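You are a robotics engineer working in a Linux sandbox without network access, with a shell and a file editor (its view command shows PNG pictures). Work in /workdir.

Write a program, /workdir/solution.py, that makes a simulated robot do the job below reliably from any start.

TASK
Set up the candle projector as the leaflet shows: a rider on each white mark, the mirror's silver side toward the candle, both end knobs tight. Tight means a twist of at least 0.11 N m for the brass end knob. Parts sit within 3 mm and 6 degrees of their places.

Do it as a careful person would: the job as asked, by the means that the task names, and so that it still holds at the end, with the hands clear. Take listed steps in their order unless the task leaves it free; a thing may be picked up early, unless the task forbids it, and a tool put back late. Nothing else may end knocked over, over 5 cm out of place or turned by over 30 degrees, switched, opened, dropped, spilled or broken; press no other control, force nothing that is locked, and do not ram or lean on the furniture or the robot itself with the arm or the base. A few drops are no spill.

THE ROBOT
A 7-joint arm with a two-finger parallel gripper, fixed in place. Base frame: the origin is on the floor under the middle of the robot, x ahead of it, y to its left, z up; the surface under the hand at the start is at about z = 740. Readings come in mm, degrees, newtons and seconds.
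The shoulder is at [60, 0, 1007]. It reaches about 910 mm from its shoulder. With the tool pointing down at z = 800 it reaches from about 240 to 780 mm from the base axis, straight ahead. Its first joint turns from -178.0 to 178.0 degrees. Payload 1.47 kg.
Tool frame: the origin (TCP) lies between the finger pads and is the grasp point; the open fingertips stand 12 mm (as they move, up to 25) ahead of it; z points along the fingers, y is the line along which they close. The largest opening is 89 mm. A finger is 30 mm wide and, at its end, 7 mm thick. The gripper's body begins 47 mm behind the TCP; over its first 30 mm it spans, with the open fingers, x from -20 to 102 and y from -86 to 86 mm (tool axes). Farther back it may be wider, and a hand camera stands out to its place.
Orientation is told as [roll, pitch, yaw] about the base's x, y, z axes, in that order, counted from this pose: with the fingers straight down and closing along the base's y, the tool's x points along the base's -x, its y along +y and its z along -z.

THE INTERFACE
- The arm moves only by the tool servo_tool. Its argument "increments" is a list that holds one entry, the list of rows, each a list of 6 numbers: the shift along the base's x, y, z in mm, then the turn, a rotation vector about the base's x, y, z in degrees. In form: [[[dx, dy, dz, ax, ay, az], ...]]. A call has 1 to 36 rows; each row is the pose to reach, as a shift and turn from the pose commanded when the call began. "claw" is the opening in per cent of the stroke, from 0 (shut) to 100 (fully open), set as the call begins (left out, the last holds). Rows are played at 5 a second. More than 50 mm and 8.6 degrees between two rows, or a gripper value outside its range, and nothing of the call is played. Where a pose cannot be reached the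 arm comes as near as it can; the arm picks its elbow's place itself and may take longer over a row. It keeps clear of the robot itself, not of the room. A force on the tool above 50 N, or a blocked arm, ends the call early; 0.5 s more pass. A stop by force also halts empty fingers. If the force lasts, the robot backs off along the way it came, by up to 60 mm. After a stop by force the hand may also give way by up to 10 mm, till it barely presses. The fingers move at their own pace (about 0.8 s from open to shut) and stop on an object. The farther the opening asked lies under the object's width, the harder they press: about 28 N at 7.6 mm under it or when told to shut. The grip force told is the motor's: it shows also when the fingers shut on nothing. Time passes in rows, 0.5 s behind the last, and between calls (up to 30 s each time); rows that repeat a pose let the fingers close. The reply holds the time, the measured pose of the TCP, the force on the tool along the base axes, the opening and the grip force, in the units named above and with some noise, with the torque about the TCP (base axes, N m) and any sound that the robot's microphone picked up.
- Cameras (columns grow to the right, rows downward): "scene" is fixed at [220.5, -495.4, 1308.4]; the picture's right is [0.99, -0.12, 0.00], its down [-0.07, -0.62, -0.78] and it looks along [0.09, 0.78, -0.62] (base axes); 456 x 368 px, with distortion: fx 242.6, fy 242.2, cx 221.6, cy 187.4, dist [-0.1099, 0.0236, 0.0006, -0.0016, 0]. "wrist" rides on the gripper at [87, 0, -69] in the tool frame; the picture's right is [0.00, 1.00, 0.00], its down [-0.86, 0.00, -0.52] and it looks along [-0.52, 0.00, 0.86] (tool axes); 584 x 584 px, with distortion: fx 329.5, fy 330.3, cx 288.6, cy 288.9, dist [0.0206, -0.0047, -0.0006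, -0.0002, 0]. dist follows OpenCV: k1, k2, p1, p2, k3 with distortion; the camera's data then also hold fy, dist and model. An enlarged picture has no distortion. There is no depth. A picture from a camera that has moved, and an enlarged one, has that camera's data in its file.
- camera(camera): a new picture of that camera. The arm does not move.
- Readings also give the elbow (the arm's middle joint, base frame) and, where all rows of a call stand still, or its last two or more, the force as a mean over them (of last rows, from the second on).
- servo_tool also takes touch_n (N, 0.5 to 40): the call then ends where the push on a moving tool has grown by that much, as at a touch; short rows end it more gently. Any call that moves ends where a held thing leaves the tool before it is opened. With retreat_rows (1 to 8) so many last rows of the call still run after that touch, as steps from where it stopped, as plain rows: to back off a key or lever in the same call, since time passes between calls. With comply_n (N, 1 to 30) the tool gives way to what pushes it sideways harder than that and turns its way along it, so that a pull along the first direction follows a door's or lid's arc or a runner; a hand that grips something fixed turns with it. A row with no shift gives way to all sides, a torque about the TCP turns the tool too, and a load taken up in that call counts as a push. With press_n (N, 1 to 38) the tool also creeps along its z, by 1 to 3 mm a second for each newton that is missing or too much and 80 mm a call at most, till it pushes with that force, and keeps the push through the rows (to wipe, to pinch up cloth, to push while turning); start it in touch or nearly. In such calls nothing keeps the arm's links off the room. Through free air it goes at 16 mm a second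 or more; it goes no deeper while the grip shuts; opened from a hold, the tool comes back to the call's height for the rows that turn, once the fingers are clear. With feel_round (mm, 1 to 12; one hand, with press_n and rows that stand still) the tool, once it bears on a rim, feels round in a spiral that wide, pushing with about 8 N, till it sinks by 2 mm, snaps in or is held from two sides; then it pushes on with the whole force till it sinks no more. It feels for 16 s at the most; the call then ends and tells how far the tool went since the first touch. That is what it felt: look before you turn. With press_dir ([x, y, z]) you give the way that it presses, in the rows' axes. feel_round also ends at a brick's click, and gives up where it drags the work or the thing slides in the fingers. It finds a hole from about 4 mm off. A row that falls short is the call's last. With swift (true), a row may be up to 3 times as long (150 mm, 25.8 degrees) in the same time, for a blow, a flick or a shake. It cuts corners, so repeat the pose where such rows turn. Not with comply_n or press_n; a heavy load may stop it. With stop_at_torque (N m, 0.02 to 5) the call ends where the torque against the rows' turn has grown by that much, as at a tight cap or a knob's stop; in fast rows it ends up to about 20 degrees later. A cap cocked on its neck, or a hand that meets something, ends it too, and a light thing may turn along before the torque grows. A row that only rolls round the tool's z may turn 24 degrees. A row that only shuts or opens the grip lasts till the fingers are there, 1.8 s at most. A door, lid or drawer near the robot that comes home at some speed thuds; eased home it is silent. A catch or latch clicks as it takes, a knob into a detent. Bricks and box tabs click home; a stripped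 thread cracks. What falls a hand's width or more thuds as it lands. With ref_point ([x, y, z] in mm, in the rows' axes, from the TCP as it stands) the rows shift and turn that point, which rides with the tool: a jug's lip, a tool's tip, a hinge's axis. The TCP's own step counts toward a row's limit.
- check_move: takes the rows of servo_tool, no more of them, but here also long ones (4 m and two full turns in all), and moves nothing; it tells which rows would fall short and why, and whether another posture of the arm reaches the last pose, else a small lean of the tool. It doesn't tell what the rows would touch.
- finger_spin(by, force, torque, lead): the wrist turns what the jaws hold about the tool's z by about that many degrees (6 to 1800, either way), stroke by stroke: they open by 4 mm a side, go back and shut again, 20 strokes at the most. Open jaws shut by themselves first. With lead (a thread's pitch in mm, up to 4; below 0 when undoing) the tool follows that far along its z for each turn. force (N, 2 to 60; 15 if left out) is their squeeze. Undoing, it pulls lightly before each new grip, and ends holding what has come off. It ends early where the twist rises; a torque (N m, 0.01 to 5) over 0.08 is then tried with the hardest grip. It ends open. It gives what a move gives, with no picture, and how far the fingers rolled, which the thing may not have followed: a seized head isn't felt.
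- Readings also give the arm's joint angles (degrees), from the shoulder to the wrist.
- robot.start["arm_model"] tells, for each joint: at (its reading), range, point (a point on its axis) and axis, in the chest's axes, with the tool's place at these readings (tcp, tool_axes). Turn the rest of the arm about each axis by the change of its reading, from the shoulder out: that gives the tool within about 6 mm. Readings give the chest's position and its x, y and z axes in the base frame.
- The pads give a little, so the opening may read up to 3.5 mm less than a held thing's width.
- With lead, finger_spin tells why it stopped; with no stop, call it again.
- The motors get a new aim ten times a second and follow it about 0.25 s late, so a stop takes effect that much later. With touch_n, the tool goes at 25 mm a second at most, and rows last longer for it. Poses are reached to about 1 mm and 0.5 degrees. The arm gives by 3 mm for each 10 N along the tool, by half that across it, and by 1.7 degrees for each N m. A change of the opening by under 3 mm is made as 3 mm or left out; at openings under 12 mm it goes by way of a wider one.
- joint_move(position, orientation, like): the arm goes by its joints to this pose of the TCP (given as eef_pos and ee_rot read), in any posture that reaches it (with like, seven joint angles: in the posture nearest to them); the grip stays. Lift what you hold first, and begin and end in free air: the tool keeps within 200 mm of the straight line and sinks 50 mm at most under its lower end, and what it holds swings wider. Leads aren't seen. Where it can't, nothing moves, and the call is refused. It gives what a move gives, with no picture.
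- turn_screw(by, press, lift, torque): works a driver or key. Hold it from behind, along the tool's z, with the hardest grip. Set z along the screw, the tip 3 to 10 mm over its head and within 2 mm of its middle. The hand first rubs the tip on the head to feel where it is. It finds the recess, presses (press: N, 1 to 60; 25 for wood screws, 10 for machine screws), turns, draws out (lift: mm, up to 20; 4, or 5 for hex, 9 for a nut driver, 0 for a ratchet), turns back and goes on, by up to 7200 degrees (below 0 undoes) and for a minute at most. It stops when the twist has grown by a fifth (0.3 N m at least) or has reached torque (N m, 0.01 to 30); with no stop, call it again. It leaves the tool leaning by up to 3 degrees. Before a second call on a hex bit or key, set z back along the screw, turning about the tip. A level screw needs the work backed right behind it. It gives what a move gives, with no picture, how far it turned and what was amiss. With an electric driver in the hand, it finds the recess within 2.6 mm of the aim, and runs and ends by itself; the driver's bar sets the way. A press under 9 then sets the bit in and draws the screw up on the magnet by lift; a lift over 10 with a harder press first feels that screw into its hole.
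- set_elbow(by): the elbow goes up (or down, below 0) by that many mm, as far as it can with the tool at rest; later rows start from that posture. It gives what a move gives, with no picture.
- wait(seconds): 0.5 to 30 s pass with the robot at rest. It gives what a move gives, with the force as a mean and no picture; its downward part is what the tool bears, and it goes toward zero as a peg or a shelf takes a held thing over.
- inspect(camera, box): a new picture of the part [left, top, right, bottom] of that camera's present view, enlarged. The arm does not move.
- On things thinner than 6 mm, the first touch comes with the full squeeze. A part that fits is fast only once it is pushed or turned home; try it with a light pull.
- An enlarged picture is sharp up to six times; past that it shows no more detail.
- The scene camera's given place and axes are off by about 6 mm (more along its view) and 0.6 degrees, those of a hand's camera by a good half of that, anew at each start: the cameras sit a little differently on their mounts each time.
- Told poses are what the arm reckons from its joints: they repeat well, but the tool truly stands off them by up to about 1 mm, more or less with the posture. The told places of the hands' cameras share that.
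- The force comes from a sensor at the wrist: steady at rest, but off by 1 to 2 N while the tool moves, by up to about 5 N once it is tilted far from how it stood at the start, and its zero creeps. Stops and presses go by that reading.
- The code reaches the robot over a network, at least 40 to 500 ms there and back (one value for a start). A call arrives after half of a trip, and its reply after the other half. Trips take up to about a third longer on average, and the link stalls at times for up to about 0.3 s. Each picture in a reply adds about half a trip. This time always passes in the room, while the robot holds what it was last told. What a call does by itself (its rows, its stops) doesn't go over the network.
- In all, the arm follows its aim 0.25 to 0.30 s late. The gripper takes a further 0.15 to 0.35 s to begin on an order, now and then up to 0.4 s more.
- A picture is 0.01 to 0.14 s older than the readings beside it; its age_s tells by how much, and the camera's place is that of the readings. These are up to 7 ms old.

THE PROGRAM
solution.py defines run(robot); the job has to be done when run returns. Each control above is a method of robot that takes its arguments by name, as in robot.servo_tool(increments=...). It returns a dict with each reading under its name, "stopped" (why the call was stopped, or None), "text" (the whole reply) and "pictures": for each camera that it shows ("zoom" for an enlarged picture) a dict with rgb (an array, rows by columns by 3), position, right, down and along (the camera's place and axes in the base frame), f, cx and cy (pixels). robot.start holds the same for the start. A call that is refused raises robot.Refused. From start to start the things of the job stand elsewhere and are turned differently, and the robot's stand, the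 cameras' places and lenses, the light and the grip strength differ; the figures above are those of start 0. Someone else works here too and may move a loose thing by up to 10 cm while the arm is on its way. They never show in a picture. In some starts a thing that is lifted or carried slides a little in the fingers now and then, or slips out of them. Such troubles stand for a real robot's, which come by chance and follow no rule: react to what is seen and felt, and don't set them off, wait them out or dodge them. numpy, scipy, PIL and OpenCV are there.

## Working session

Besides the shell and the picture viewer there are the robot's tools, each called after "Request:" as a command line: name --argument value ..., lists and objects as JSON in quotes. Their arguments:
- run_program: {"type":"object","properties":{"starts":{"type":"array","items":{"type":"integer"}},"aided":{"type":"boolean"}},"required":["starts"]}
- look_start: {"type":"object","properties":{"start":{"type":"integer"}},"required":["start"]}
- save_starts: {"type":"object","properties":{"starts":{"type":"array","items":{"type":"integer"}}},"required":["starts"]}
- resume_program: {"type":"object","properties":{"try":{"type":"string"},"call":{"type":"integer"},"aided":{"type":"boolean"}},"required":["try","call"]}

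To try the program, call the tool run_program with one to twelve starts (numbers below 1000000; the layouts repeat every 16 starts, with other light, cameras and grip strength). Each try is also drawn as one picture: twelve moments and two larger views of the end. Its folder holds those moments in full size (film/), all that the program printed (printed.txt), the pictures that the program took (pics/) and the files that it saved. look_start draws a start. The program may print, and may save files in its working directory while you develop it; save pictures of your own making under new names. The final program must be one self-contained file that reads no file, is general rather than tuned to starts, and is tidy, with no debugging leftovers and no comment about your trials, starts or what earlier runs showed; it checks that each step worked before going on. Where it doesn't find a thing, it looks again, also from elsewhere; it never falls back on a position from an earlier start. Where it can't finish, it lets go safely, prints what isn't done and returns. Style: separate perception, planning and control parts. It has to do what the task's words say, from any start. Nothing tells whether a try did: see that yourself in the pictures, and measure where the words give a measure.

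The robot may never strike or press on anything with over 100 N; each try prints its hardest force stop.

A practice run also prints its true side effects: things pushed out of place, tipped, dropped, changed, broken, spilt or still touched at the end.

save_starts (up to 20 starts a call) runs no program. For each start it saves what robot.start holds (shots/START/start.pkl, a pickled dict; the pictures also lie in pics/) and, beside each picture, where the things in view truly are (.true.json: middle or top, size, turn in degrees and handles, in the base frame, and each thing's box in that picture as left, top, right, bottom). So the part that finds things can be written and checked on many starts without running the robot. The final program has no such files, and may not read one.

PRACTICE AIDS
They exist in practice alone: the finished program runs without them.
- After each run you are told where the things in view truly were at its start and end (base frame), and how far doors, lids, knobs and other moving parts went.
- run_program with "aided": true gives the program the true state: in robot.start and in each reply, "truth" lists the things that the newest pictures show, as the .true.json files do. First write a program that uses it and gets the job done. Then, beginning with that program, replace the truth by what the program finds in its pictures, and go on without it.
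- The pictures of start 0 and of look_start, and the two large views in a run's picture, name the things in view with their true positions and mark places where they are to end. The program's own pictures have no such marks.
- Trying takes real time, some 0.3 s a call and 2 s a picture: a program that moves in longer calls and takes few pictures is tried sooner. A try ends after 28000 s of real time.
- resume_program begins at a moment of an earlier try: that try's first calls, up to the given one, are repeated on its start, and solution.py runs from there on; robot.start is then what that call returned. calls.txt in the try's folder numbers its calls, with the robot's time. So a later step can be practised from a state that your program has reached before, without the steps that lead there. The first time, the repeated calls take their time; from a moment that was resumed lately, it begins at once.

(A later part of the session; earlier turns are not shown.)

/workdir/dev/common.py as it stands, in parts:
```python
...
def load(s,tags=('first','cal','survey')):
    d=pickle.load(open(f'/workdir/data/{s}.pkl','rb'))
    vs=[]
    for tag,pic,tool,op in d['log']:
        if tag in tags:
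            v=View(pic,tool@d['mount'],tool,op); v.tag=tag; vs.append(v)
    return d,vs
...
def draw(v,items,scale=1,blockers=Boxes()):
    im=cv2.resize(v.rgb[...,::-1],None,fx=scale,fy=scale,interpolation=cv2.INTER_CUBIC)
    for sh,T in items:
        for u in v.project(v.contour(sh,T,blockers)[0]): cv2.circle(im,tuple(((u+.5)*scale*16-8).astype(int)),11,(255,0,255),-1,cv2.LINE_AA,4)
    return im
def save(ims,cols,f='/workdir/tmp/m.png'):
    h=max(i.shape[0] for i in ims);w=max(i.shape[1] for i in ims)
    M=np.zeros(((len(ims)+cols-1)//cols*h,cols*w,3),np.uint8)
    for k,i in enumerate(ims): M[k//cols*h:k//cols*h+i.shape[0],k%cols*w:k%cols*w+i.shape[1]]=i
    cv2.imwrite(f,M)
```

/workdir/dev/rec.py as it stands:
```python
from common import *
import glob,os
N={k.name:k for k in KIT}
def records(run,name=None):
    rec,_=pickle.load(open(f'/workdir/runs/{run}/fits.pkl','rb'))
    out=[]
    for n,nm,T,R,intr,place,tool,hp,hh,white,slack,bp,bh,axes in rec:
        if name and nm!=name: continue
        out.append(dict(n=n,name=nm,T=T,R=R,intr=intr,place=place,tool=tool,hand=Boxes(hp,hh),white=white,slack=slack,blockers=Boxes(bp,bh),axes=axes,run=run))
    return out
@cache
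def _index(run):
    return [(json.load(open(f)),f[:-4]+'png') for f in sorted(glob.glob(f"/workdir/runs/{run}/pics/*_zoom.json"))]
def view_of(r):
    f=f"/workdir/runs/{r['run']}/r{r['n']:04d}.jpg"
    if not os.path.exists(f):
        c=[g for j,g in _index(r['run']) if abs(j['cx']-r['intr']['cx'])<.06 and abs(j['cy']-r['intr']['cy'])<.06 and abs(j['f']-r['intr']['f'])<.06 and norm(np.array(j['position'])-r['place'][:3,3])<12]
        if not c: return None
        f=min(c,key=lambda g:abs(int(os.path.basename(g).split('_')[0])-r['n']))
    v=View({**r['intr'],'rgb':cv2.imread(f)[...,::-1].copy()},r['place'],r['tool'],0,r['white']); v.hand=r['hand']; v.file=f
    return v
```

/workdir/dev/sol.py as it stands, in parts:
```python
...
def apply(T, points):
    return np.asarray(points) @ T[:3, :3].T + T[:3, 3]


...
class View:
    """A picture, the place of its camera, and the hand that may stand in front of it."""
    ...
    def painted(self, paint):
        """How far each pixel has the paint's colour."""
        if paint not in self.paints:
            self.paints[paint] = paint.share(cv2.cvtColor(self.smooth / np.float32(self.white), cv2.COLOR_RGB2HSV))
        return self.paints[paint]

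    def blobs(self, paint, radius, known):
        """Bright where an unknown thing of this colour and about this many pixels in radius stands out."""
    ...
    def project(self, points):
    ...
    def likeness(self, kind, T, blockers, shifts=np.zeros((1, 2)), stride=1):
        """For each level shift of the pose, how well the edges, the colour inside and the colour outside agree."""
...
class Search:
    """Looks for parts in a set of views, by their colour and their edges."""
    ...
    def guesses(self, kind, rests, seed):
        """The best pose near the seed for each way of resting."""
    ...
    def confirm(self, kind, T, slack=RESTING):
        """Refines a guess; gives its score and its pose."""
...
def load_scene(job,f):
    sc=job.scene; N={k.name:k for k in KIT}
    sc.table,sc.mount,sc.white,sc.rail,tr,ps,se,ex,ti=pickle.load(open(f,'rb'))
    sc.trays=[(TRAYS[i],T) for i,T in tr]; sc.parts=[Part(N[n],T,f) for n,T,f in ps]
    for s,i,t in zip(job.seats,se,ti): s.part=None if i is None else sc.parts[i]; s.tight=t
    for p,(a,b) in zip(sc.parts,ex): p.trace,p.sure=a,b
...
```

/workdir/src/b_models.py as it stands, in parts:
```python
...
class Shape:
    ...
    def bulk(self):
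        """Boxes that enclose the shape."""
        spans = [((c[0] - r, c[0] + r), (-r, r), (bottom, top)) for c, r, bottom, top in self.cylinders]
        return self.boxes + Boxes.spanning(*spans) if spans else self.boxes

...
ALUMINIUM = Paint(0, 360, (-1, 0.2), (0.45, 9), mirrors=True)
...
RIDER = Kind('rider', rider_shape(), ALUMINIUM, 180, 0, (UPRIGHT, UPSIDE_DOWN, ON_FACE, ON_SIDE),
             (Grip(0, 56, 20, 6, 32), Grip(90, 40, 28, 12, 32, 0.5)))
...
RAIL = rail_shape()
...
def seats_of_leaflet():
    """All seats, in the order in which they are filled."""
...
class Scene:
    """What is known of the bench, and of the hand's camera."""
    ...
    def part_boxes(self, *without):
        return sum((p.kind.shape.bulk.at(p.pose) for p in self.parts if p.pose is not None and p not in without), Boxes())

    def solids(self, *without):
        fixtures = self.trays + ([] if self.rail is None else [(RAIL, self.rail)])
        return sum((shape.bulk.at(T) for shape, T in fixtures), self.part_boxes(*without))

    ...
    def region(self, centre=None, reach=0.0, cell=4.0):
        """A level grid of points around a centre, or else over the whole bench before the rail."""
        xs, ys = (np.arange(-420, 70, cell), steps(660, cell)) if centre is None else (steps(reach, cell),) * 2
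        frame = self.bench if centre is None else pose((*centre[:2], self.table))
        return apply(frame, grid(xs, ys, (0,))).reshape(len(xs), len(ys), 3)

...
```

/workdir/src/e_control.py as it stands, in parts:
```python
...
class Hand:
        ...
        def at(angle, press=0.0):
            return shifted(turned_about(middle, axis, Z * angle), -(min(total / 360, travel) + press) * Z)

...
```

```bash
cd /workdir; for s in 10 11 12 13; do echo "--- $s"; grep -E "TROUBLE|seek|INJECT|Error" runs/023_start$s/log.txt | grep -v "slipped out" | python3 -c "
import sys,re
last=None
for l in sys.stdin:
    l=re.sub(r'array|[(),]','',l.strip()); l=re.sub(r'(\d)\.\d*(?=[ \]])',lambda m:m[0] if m[1] in '01' and l[m.start()-1] in ' -[' else m[1],l); l=re.sub(r' \d+s\]',']',l); l=re.sub(r' +',' ',l)
    k=l.split(']',1)[1]
    if k in (globals().setdefault('seen',set())): continue
    seen.add(k)
    if 'INJECT' in l: continue
    print(l[:130])
"; done | head -150
```

```text
--- 10
[76] TROUBLE the end knob cannot be set in as it is held
[111] seek end knob [223 505 848] 3 [287 483 753] [-1. 0. -0.]
[138] seek end knob [465 299 846] 3 [465 300 773 ] [-0. -0. 1.]
[298] seek rider [269 733 815] 14 False
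[308] TROUBLE the rider cannot be set in as it is held
[325] seek rider [269 733 815] 3 [218 597 780] [0. 0. 1.]
[381] seek rider [213 597 844] 14 False
[408] seek rider [131 650 843] 3 [130 650 779 ] [0. 0. 1.]
[728] seek rider [213 597 844] 3 [142 704 779] [0. 0. 1.]
[784] seek rider [182 692 845] 14 False
[890] seek rider [100 753 860] 3 [ 77 770 779] [ 0. -0. 1.]
[1025] seek slotted holder [305 448 871] 3 [305 443 790] [0. 0. 1.]
[1140] seek slotted holder [504 488 872] 14 False
[1183] seek slotted holder [504 488 872] 3 [398 508 749] [-1. 0. 0.]
[1239] seek slotted holder [473 529 844] 14 False
[1311] seek slotted holder [473 530 844] 14 False
[1367] TROUBLE no slotted holder can be taken
--- 11
[226] seek end knob [ 608 -131 818] 14 False
[226] TROUBLE no end knob can be found
[456] seek rider [561 207 841] 3 [547 213 756] [0. 0. 1.]
[460] TROUBLE the rider is not where it was
[485] seek rider [547 213 756] 3 [548 213 756] [0. 0. 1.]
[502] seek rider [548 213 756] 3 [546 213 756] [0. 0. 1.]
[519] seek rider [546 213 756] 3 [546 213 756] [0. 0. 1.]
[553] seek rider [546 213 756] 3 [547 213 756] [-0. 0. 1.]
[582] seek rider [547 213 756] 3 [548 213 756] [-0. 0. 1.]
[609] TROUBLE the rider cannot be set in as it is held
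[644] seek rider [500 141 845] 3 [494 141 780] [ 0. -0. 1.]
[716] seek rider [542 157 854] 3 [551 137 768] [0. 1. 0.]
[746] seek rider [551 137 768] 3 [556 136 768] [-0. 1. -0.]
[764] seek rider [556 136 768] 3 [554 136 768] [ 0. 1. -0.]
[786] seek rider [554 136 768] 4 [554 136 768] [0. 1. 0.]
[820] seek slotted holder [520 106 864] 3 [478 146 773 ] [-1. -0. 0.]
[866] seek slotted holder [397 -47 805 ] 3 [396 -47 774] [ 0. -0. 1.]
[915] seek slotted holder [606 -18 872] 3 [587 114 767] [-0. 0. -1.]
[988] seek arrow slide [601 39 885] 3 [713 63 744 ] [-1. 0. 0.]
[988] TROUBLE no arrow slide can be taken
[1021] TROUBLE the arm was stopped while it held the red objective
--- 12
[95] seek end knob [523 455 834] 3 [414 461 772] [-0. -0. -1.]
[135] seek end knob [505 515 834] 3 [486 526 772] [-0. 0. 1.]
[142] TROUBLE the fingers met something near the end knob
[375] seek rider [658 305 814] 14 [459 475 779] [0. 0. 1.]
[414] seek rider [641 298 845] 3 [538 240 779] [ 0. -0. -1.]
[453] TROUBLE the arm was stopped while it held the rider
[460] TROUBLE the arm did not get where it was sent
[463] TROUBLE the rider is not where it was
[519] seek rider [530 457 779] 14 [466 245 783] [-1. 0. -0.]
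[577] seek rider [535 370 858] 3 [522 351 783] [-1. -0. -0.]
[653] seek rider [639 153 848] 3 [578 189 755] [0. 0. 1.]
[664] TROUBLE the fingers did not close on the rider
[717] seek rider [488 262 783 ] 3 [502 269 783] [-1. 0. -0.]
[858] seek slotted holder [658 162 844] 14 False
[945] seek slotted holder [504 75 872] 14 False
[1135] TROUBLE no slotted holder can be found
[2227] seek green condenser [546 145 879] 3 [608 136 773] [ 0. -0. 1.]
[2231] TROUBLE the green condenser is not where it was
[2260] seek green condenser [608 136 773] 3 [597 136 764] [-0. 1. -0.]
[2260] TROUBLE no green condenser can be taken
[2287] seek arrow slide [573 -68 880] 3 [624 13 764] [-0. 1. -0.]
[2287] TROUBLE no arrow slide can be taken
--- 13
[139] seek end knob [504 340 834] 14 False
[223] seek end knob [609 325 819 ] 14 False
[279] TROUBLE no end knob can be found
[1147] seek rider [608 276 814] 14 False
[1160] TROUBLE the place for the rider is not where it was
[1192] seek rider [608 276 814] 3 [565 281 767] [ 0. 1. -0.]
[1207] TROUBLE the arm was stopped while it held the rider
[1285] seek rider [581 285 841] 14 False
[1289] TROUBLE the rider is not where it was
[1302] seek rider [581 285 841] 3 [545 288 767] [-0. 1. 0.]
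[1314] seek rider [565 281 767] 3 [555 256 767] [-0. 1. 0.01]
[1374] seek rider [555 256 767] 14 False
[1404] seek rider [545 288 767] 3 [541 290 767] [ 0. 1. -0.]
[1460] seek rider [555 256 767] 14 [554 247 755] [-0. -0. 1.]
[1494] seek rider [445 326 791 ] 3 [468 347 779] [-0. 0. 1.]
[1512] seek rider [554 247 755] 3 [554 276 755] [ 0. -0. 1.]
[1539] seek rider [561 132 845] 3 [562 202 755] [ 0. -0. -1.]
[1568] seek rider [554 276 755] 3 [553 151 755] [-0. 0. -1.]
[1665] seek rider [553 170 854] 3 [560 83 755 ] [-0. 0. 1.]
[1665] TROUBLE no rider can be taken
[1750] seek slotted holder [609 -11 845] 3 [543 -32 748] [-1. 0. -0.]
[1800] seek green condenser [488 46 879 ] 3 [488 45 797] [-0. 0. -1.]
[1969] seek red objective [566 -22 935] 14 False
[1969] TROUBLE no red objective can be found
[2171] TROUBLE the green condenser does not sit right
[2189] TROUBLE a pose is out of reach
```

```bash
cd /workdir; cat >> dev/rec.py <<'E'
class J: pass
def load_seek(run,n):
    job=J(); job.scene=sc=Scene(740,None,np.array([60,0,1007.])); job.seats=seats_of_leaflet(); load_scene(job,f'/workdir/runs/{run}/seek{n}.scene')
    i,intr,vs=pickle.load(open(f'/workdir/runs/{run}/seek{n}.pkl','rb'))
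    views=[View({**intr,'rgb':cv2.imread(f'/workdir/runs/{run}/w{k:04d}.png')[...,::-1].copy()},pl,tool,op,sc.white) for k,pl,tool,op in vs]
    return sc,sc.parts[i],views
def crop(v,items,point,size=300,scale=1.0):
    im=draw(v,items,scale); u=v.project(np.array(point,float))*scale
    return cv2.getRectSubPix(im,(size,size),tuple(map(float,u)))
def label(im,t): cv2.putText(im,t,(3,14),0,.45,(0,0,0),3); cv2.putText(im,t,(3,14),0,.45,(0,255,255),1); return im
E
cat > dev/v1.py <<'E'
from rec import *
ims=[]
for a in sys.argv[1:]:
    s,n=a.split(':'); run=s if '_' in s else f'023_start{s}'; sc,p,V=load_seek(run,int(n)); pt=p.middle if p.pose is not None else [*p.trace[:2],770]
    for v in V[:2]: ims.append(label(crop(v,[(p.kind.shape,p.pose)] if p.pose is not None else [],pt,260,1.0 if p.pose is None else 1.7),f'{a} {p.kind.name}'))
save(ims,6)
E
cd dev; python3 v1.py 10:298 10:381 10:784 10:1140 10:1239 10:1311 11:226 12:858 12:945 13:139 13:223 13:1147 13:1285 13:1374 13:1969
```

```text
(no output)
```

View /workdir/tmp/m.png

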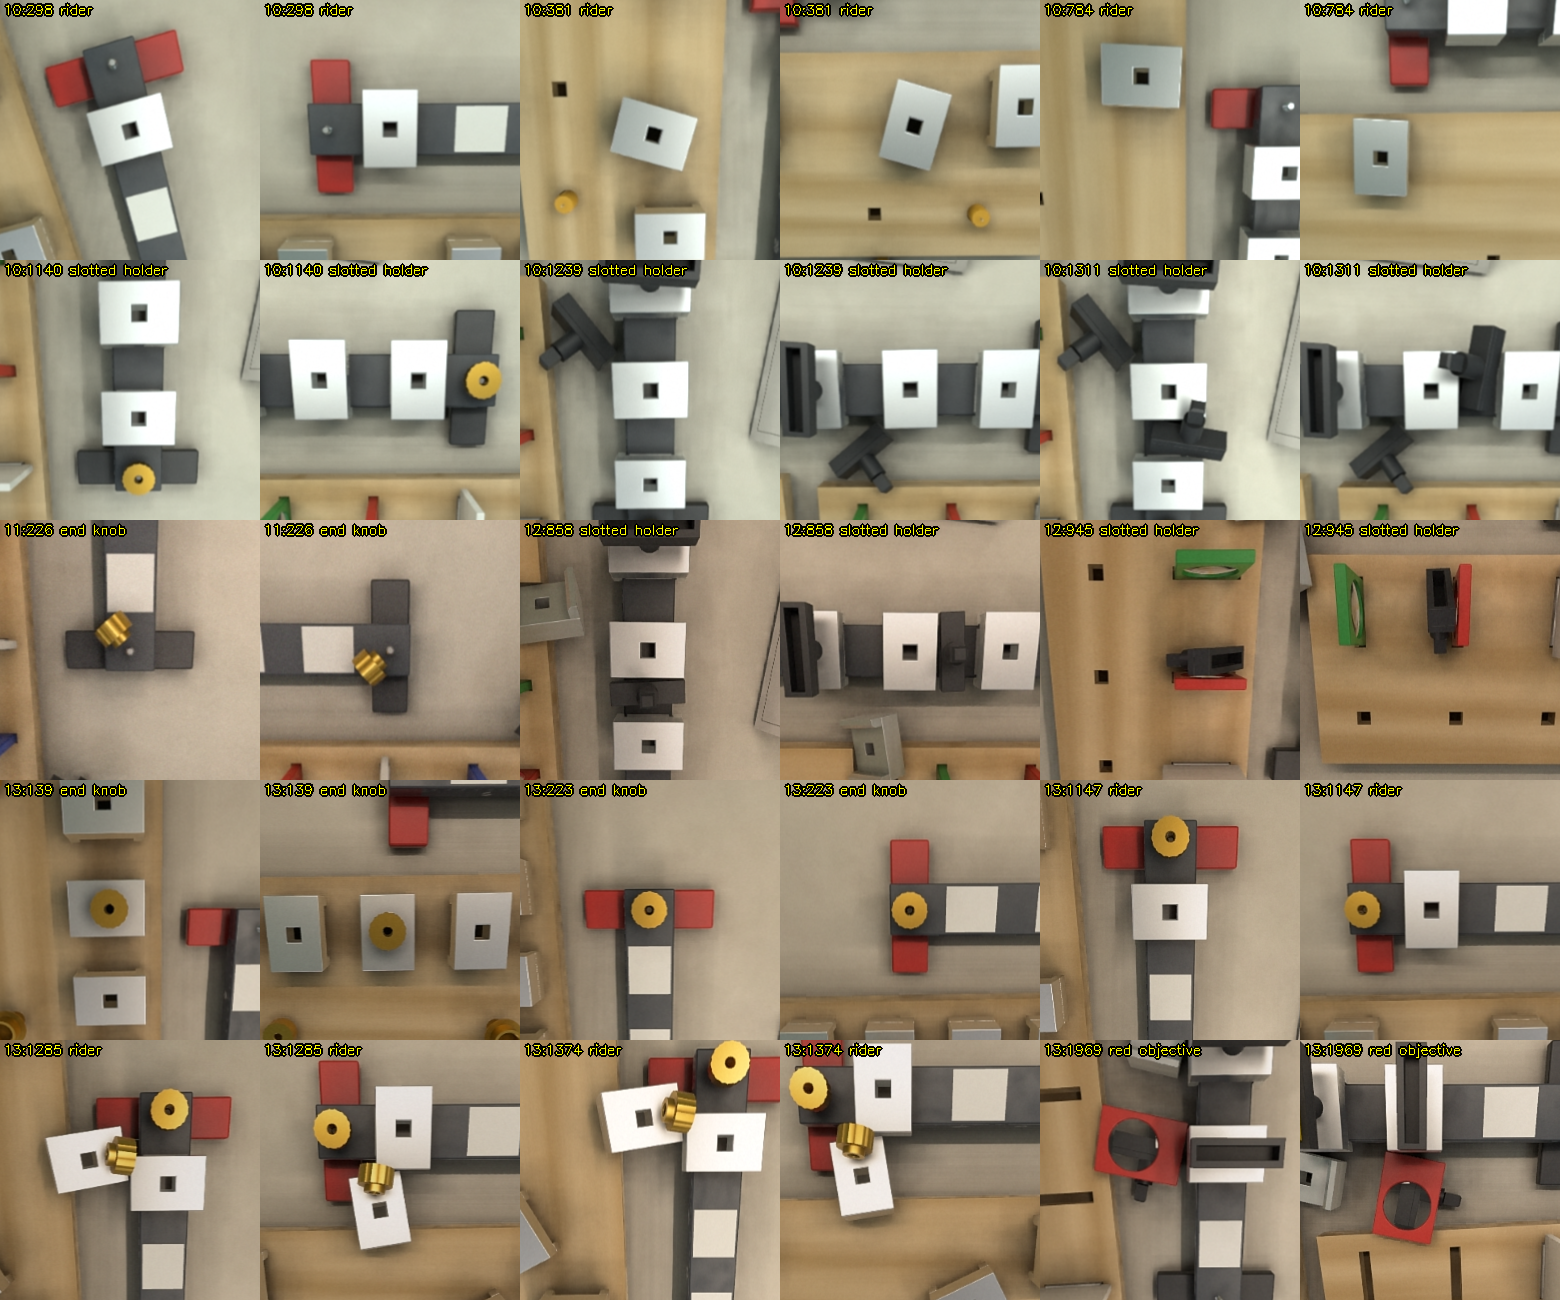

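```bash
cd /workdir/dev; cat > t8.py <<'E'
from rec import *
ims=[]
for run,n,pt in (('023_start10',381,(200,590,796)),('023_start10',784,(182,692,796))):
    sc,p,V=load_seek(run,n); S=Search(sc,V[:4]); spot=np.array([*p.trace[:2],764])
    seeds=S.seeds(RIDER,RIDER.rests,sc.region(spot,160)); print(spot,seeds[:8,:2].round().tolist())
    for sd in seeds[:3]:
        for T in S.guesses(RIDER,RIDER.rests,sd):
            s,T=S.confirm(RIDER,T); print(sd,round(s,2),apply(T,RIDER.shape.middle),T[2,:3],[v.likeness(RIDER,T,sc.solids()) for v in V[:4]])
    for v in V[:4]:
        u=v.project(np.array(pt,float)).astype(int); print(cv2.cvtColor(v.smooth/np.float32(v.white),cv2.COLOR_RGB2HSV)[u[1]+8,u[0]+8],end='')
    print()
    known=sc.part_boxes()+RAIL.bulk.at(sc.rail)
    for v in V[:2]:
        ims+=[v.rgb[...,::-1].copy(),cv2.cvtColor((255*v.painted(ALUMINIUM)).astype(np.uint8),8),cv2.cvtColor(np.clip(900*v.blobs(ALUMINIUM,RIDER.shape.radius,known),0,255).astype(np.uint8),8)]
save([cv2.resize(i,None,fx=.45,fy=.45) for i in ims],6)
E
export OMP_NUM_THREADS=1 OPENBLAS_NUM_THREADS=1; python3 t8.py
```

```text
[213.99 597.9  764.  ] [[238.0, 686.0], [222.0, 438.0], [350.0, 542.0], [318.0, 610.0], [174.0, 738.0], [146.0, 494.0], [374.0, 758.0], [54.0, 582.0]]
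[237.99 685.9    0.  ] 0.29 [233.29 686.28 756.2 ] [ 0. -0.  1.] [array([[0.42, 0.9 , 0.78]]), array([[0.38, 0.83, 0.82]]), array([[0.38, 0.74, 0.67]]), array([[0.44, 0.73, 0.64]])]
[237.99 685.9    0.  ] 0.2 [231.1  700.79 756.29] [ 0.  0. -1.] [array([[0.3 , 0.78, 0.46]]), array([[0.37, 0.73, 0.47]]), array([[0.4 , 0.67, 0.53]]), array([[0.33, 0.73, 0.56]])]
[215.37   0.04   0.78][212.37   0.04   0.68][174.88   0.02   0.59][240.48   0.02   0.98]
[182.35 692.45 764.  ] [[250.0, 672.0], [330.0, 592.0], [306.0, 616.0], [174.0, 748.0], [342.0, 836.0], [298.0, 760.0], [70.0, 560.0], [34.0, 844.0]]
[250.35 672.45   0.  ] 0.34 [254.83 666.56 756.13] [-0.  0.  1.] [array([[0.49, 0.95, 0.73]]), array([[0.5 , 0.96, 0.78]]), array([[0.38, 0.92, 0.59]]), array([[0.42, 0.66, 0.73]])]
[250.35 672.45   0.  ] 0.26 [242.2  679.09 760.2 ] [-1.  0. -0.] [array([[0.43, 0.92, 0.24]]), array([[0.45, 0.94, 0.2 ]]), array([[0.52, 0.95, 0.45]]), array([[0.2 , 0.67, 0.75]])]
[250.35 672.45   0.  ] 0.27 [246.94 671.75 768.2 ] [ 0.  1. -0.] [array([[0.48, 0.99, 0.7 ]]), array([[0.52, 1.  , 0.59]]), array([[0.31, 0.83, 0.43]]), array([[0.28, 0.5 , 0.48]])]
[330.35 592.45   0.  ] 0.28 [318.8  603.5  756.15] [ 0. -0.  1.] [array([[0.42, 0.93, 0.62]]), array([[0.46, 0.94, 0.63]]), None, array([[0.34, 0.62, 0.48]])]
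[330.35 592.45   0.  ] 0.25 [316.54 603.86 760.19] [-1.  0.  0.] [array([[0.45, 0.99, 0.37]]), array([[0.44, 1.  , 0.38]]), None, array([[0.18, 0.71, 0.58]])]
[330.35 592.45   0.  ] 0.24 [323.93 592.64 768.3 ] [ 0.  1. -0.] [array([[0.45, 1.  , 0.47]]), array([[0.41, 1.  , 0.55]]), None, array([[0.24, 0.51, 0.41]])]
[306.35 616.45   0.  ] 0.31 [299.36 622.74 756.16] [0. 0. 1.] [array([[0.47, 0.95, 0.69]]), array([[0.46, 0.96, 0.69]]), array([[0.37, 0.85, 0.45]]), array([[0.35, 0.64, 0.62]])]
[306.35 616.45   0.  ] 0.29 [306.69 614.25 760.14] [-1. -0. -0.] [array([[0.52, 1.  , 0.37]]), array([[0.53, 1.  , 0.35]]), array([[0.12, 0.8 , 0.37]]), array([[0.19, 0.68, 0.68]])]
[34.8   0.34  0.75][35.39  0.31  0.79][35.47  0.31  0.7 ][32.27  0.12  0.5 ]
```

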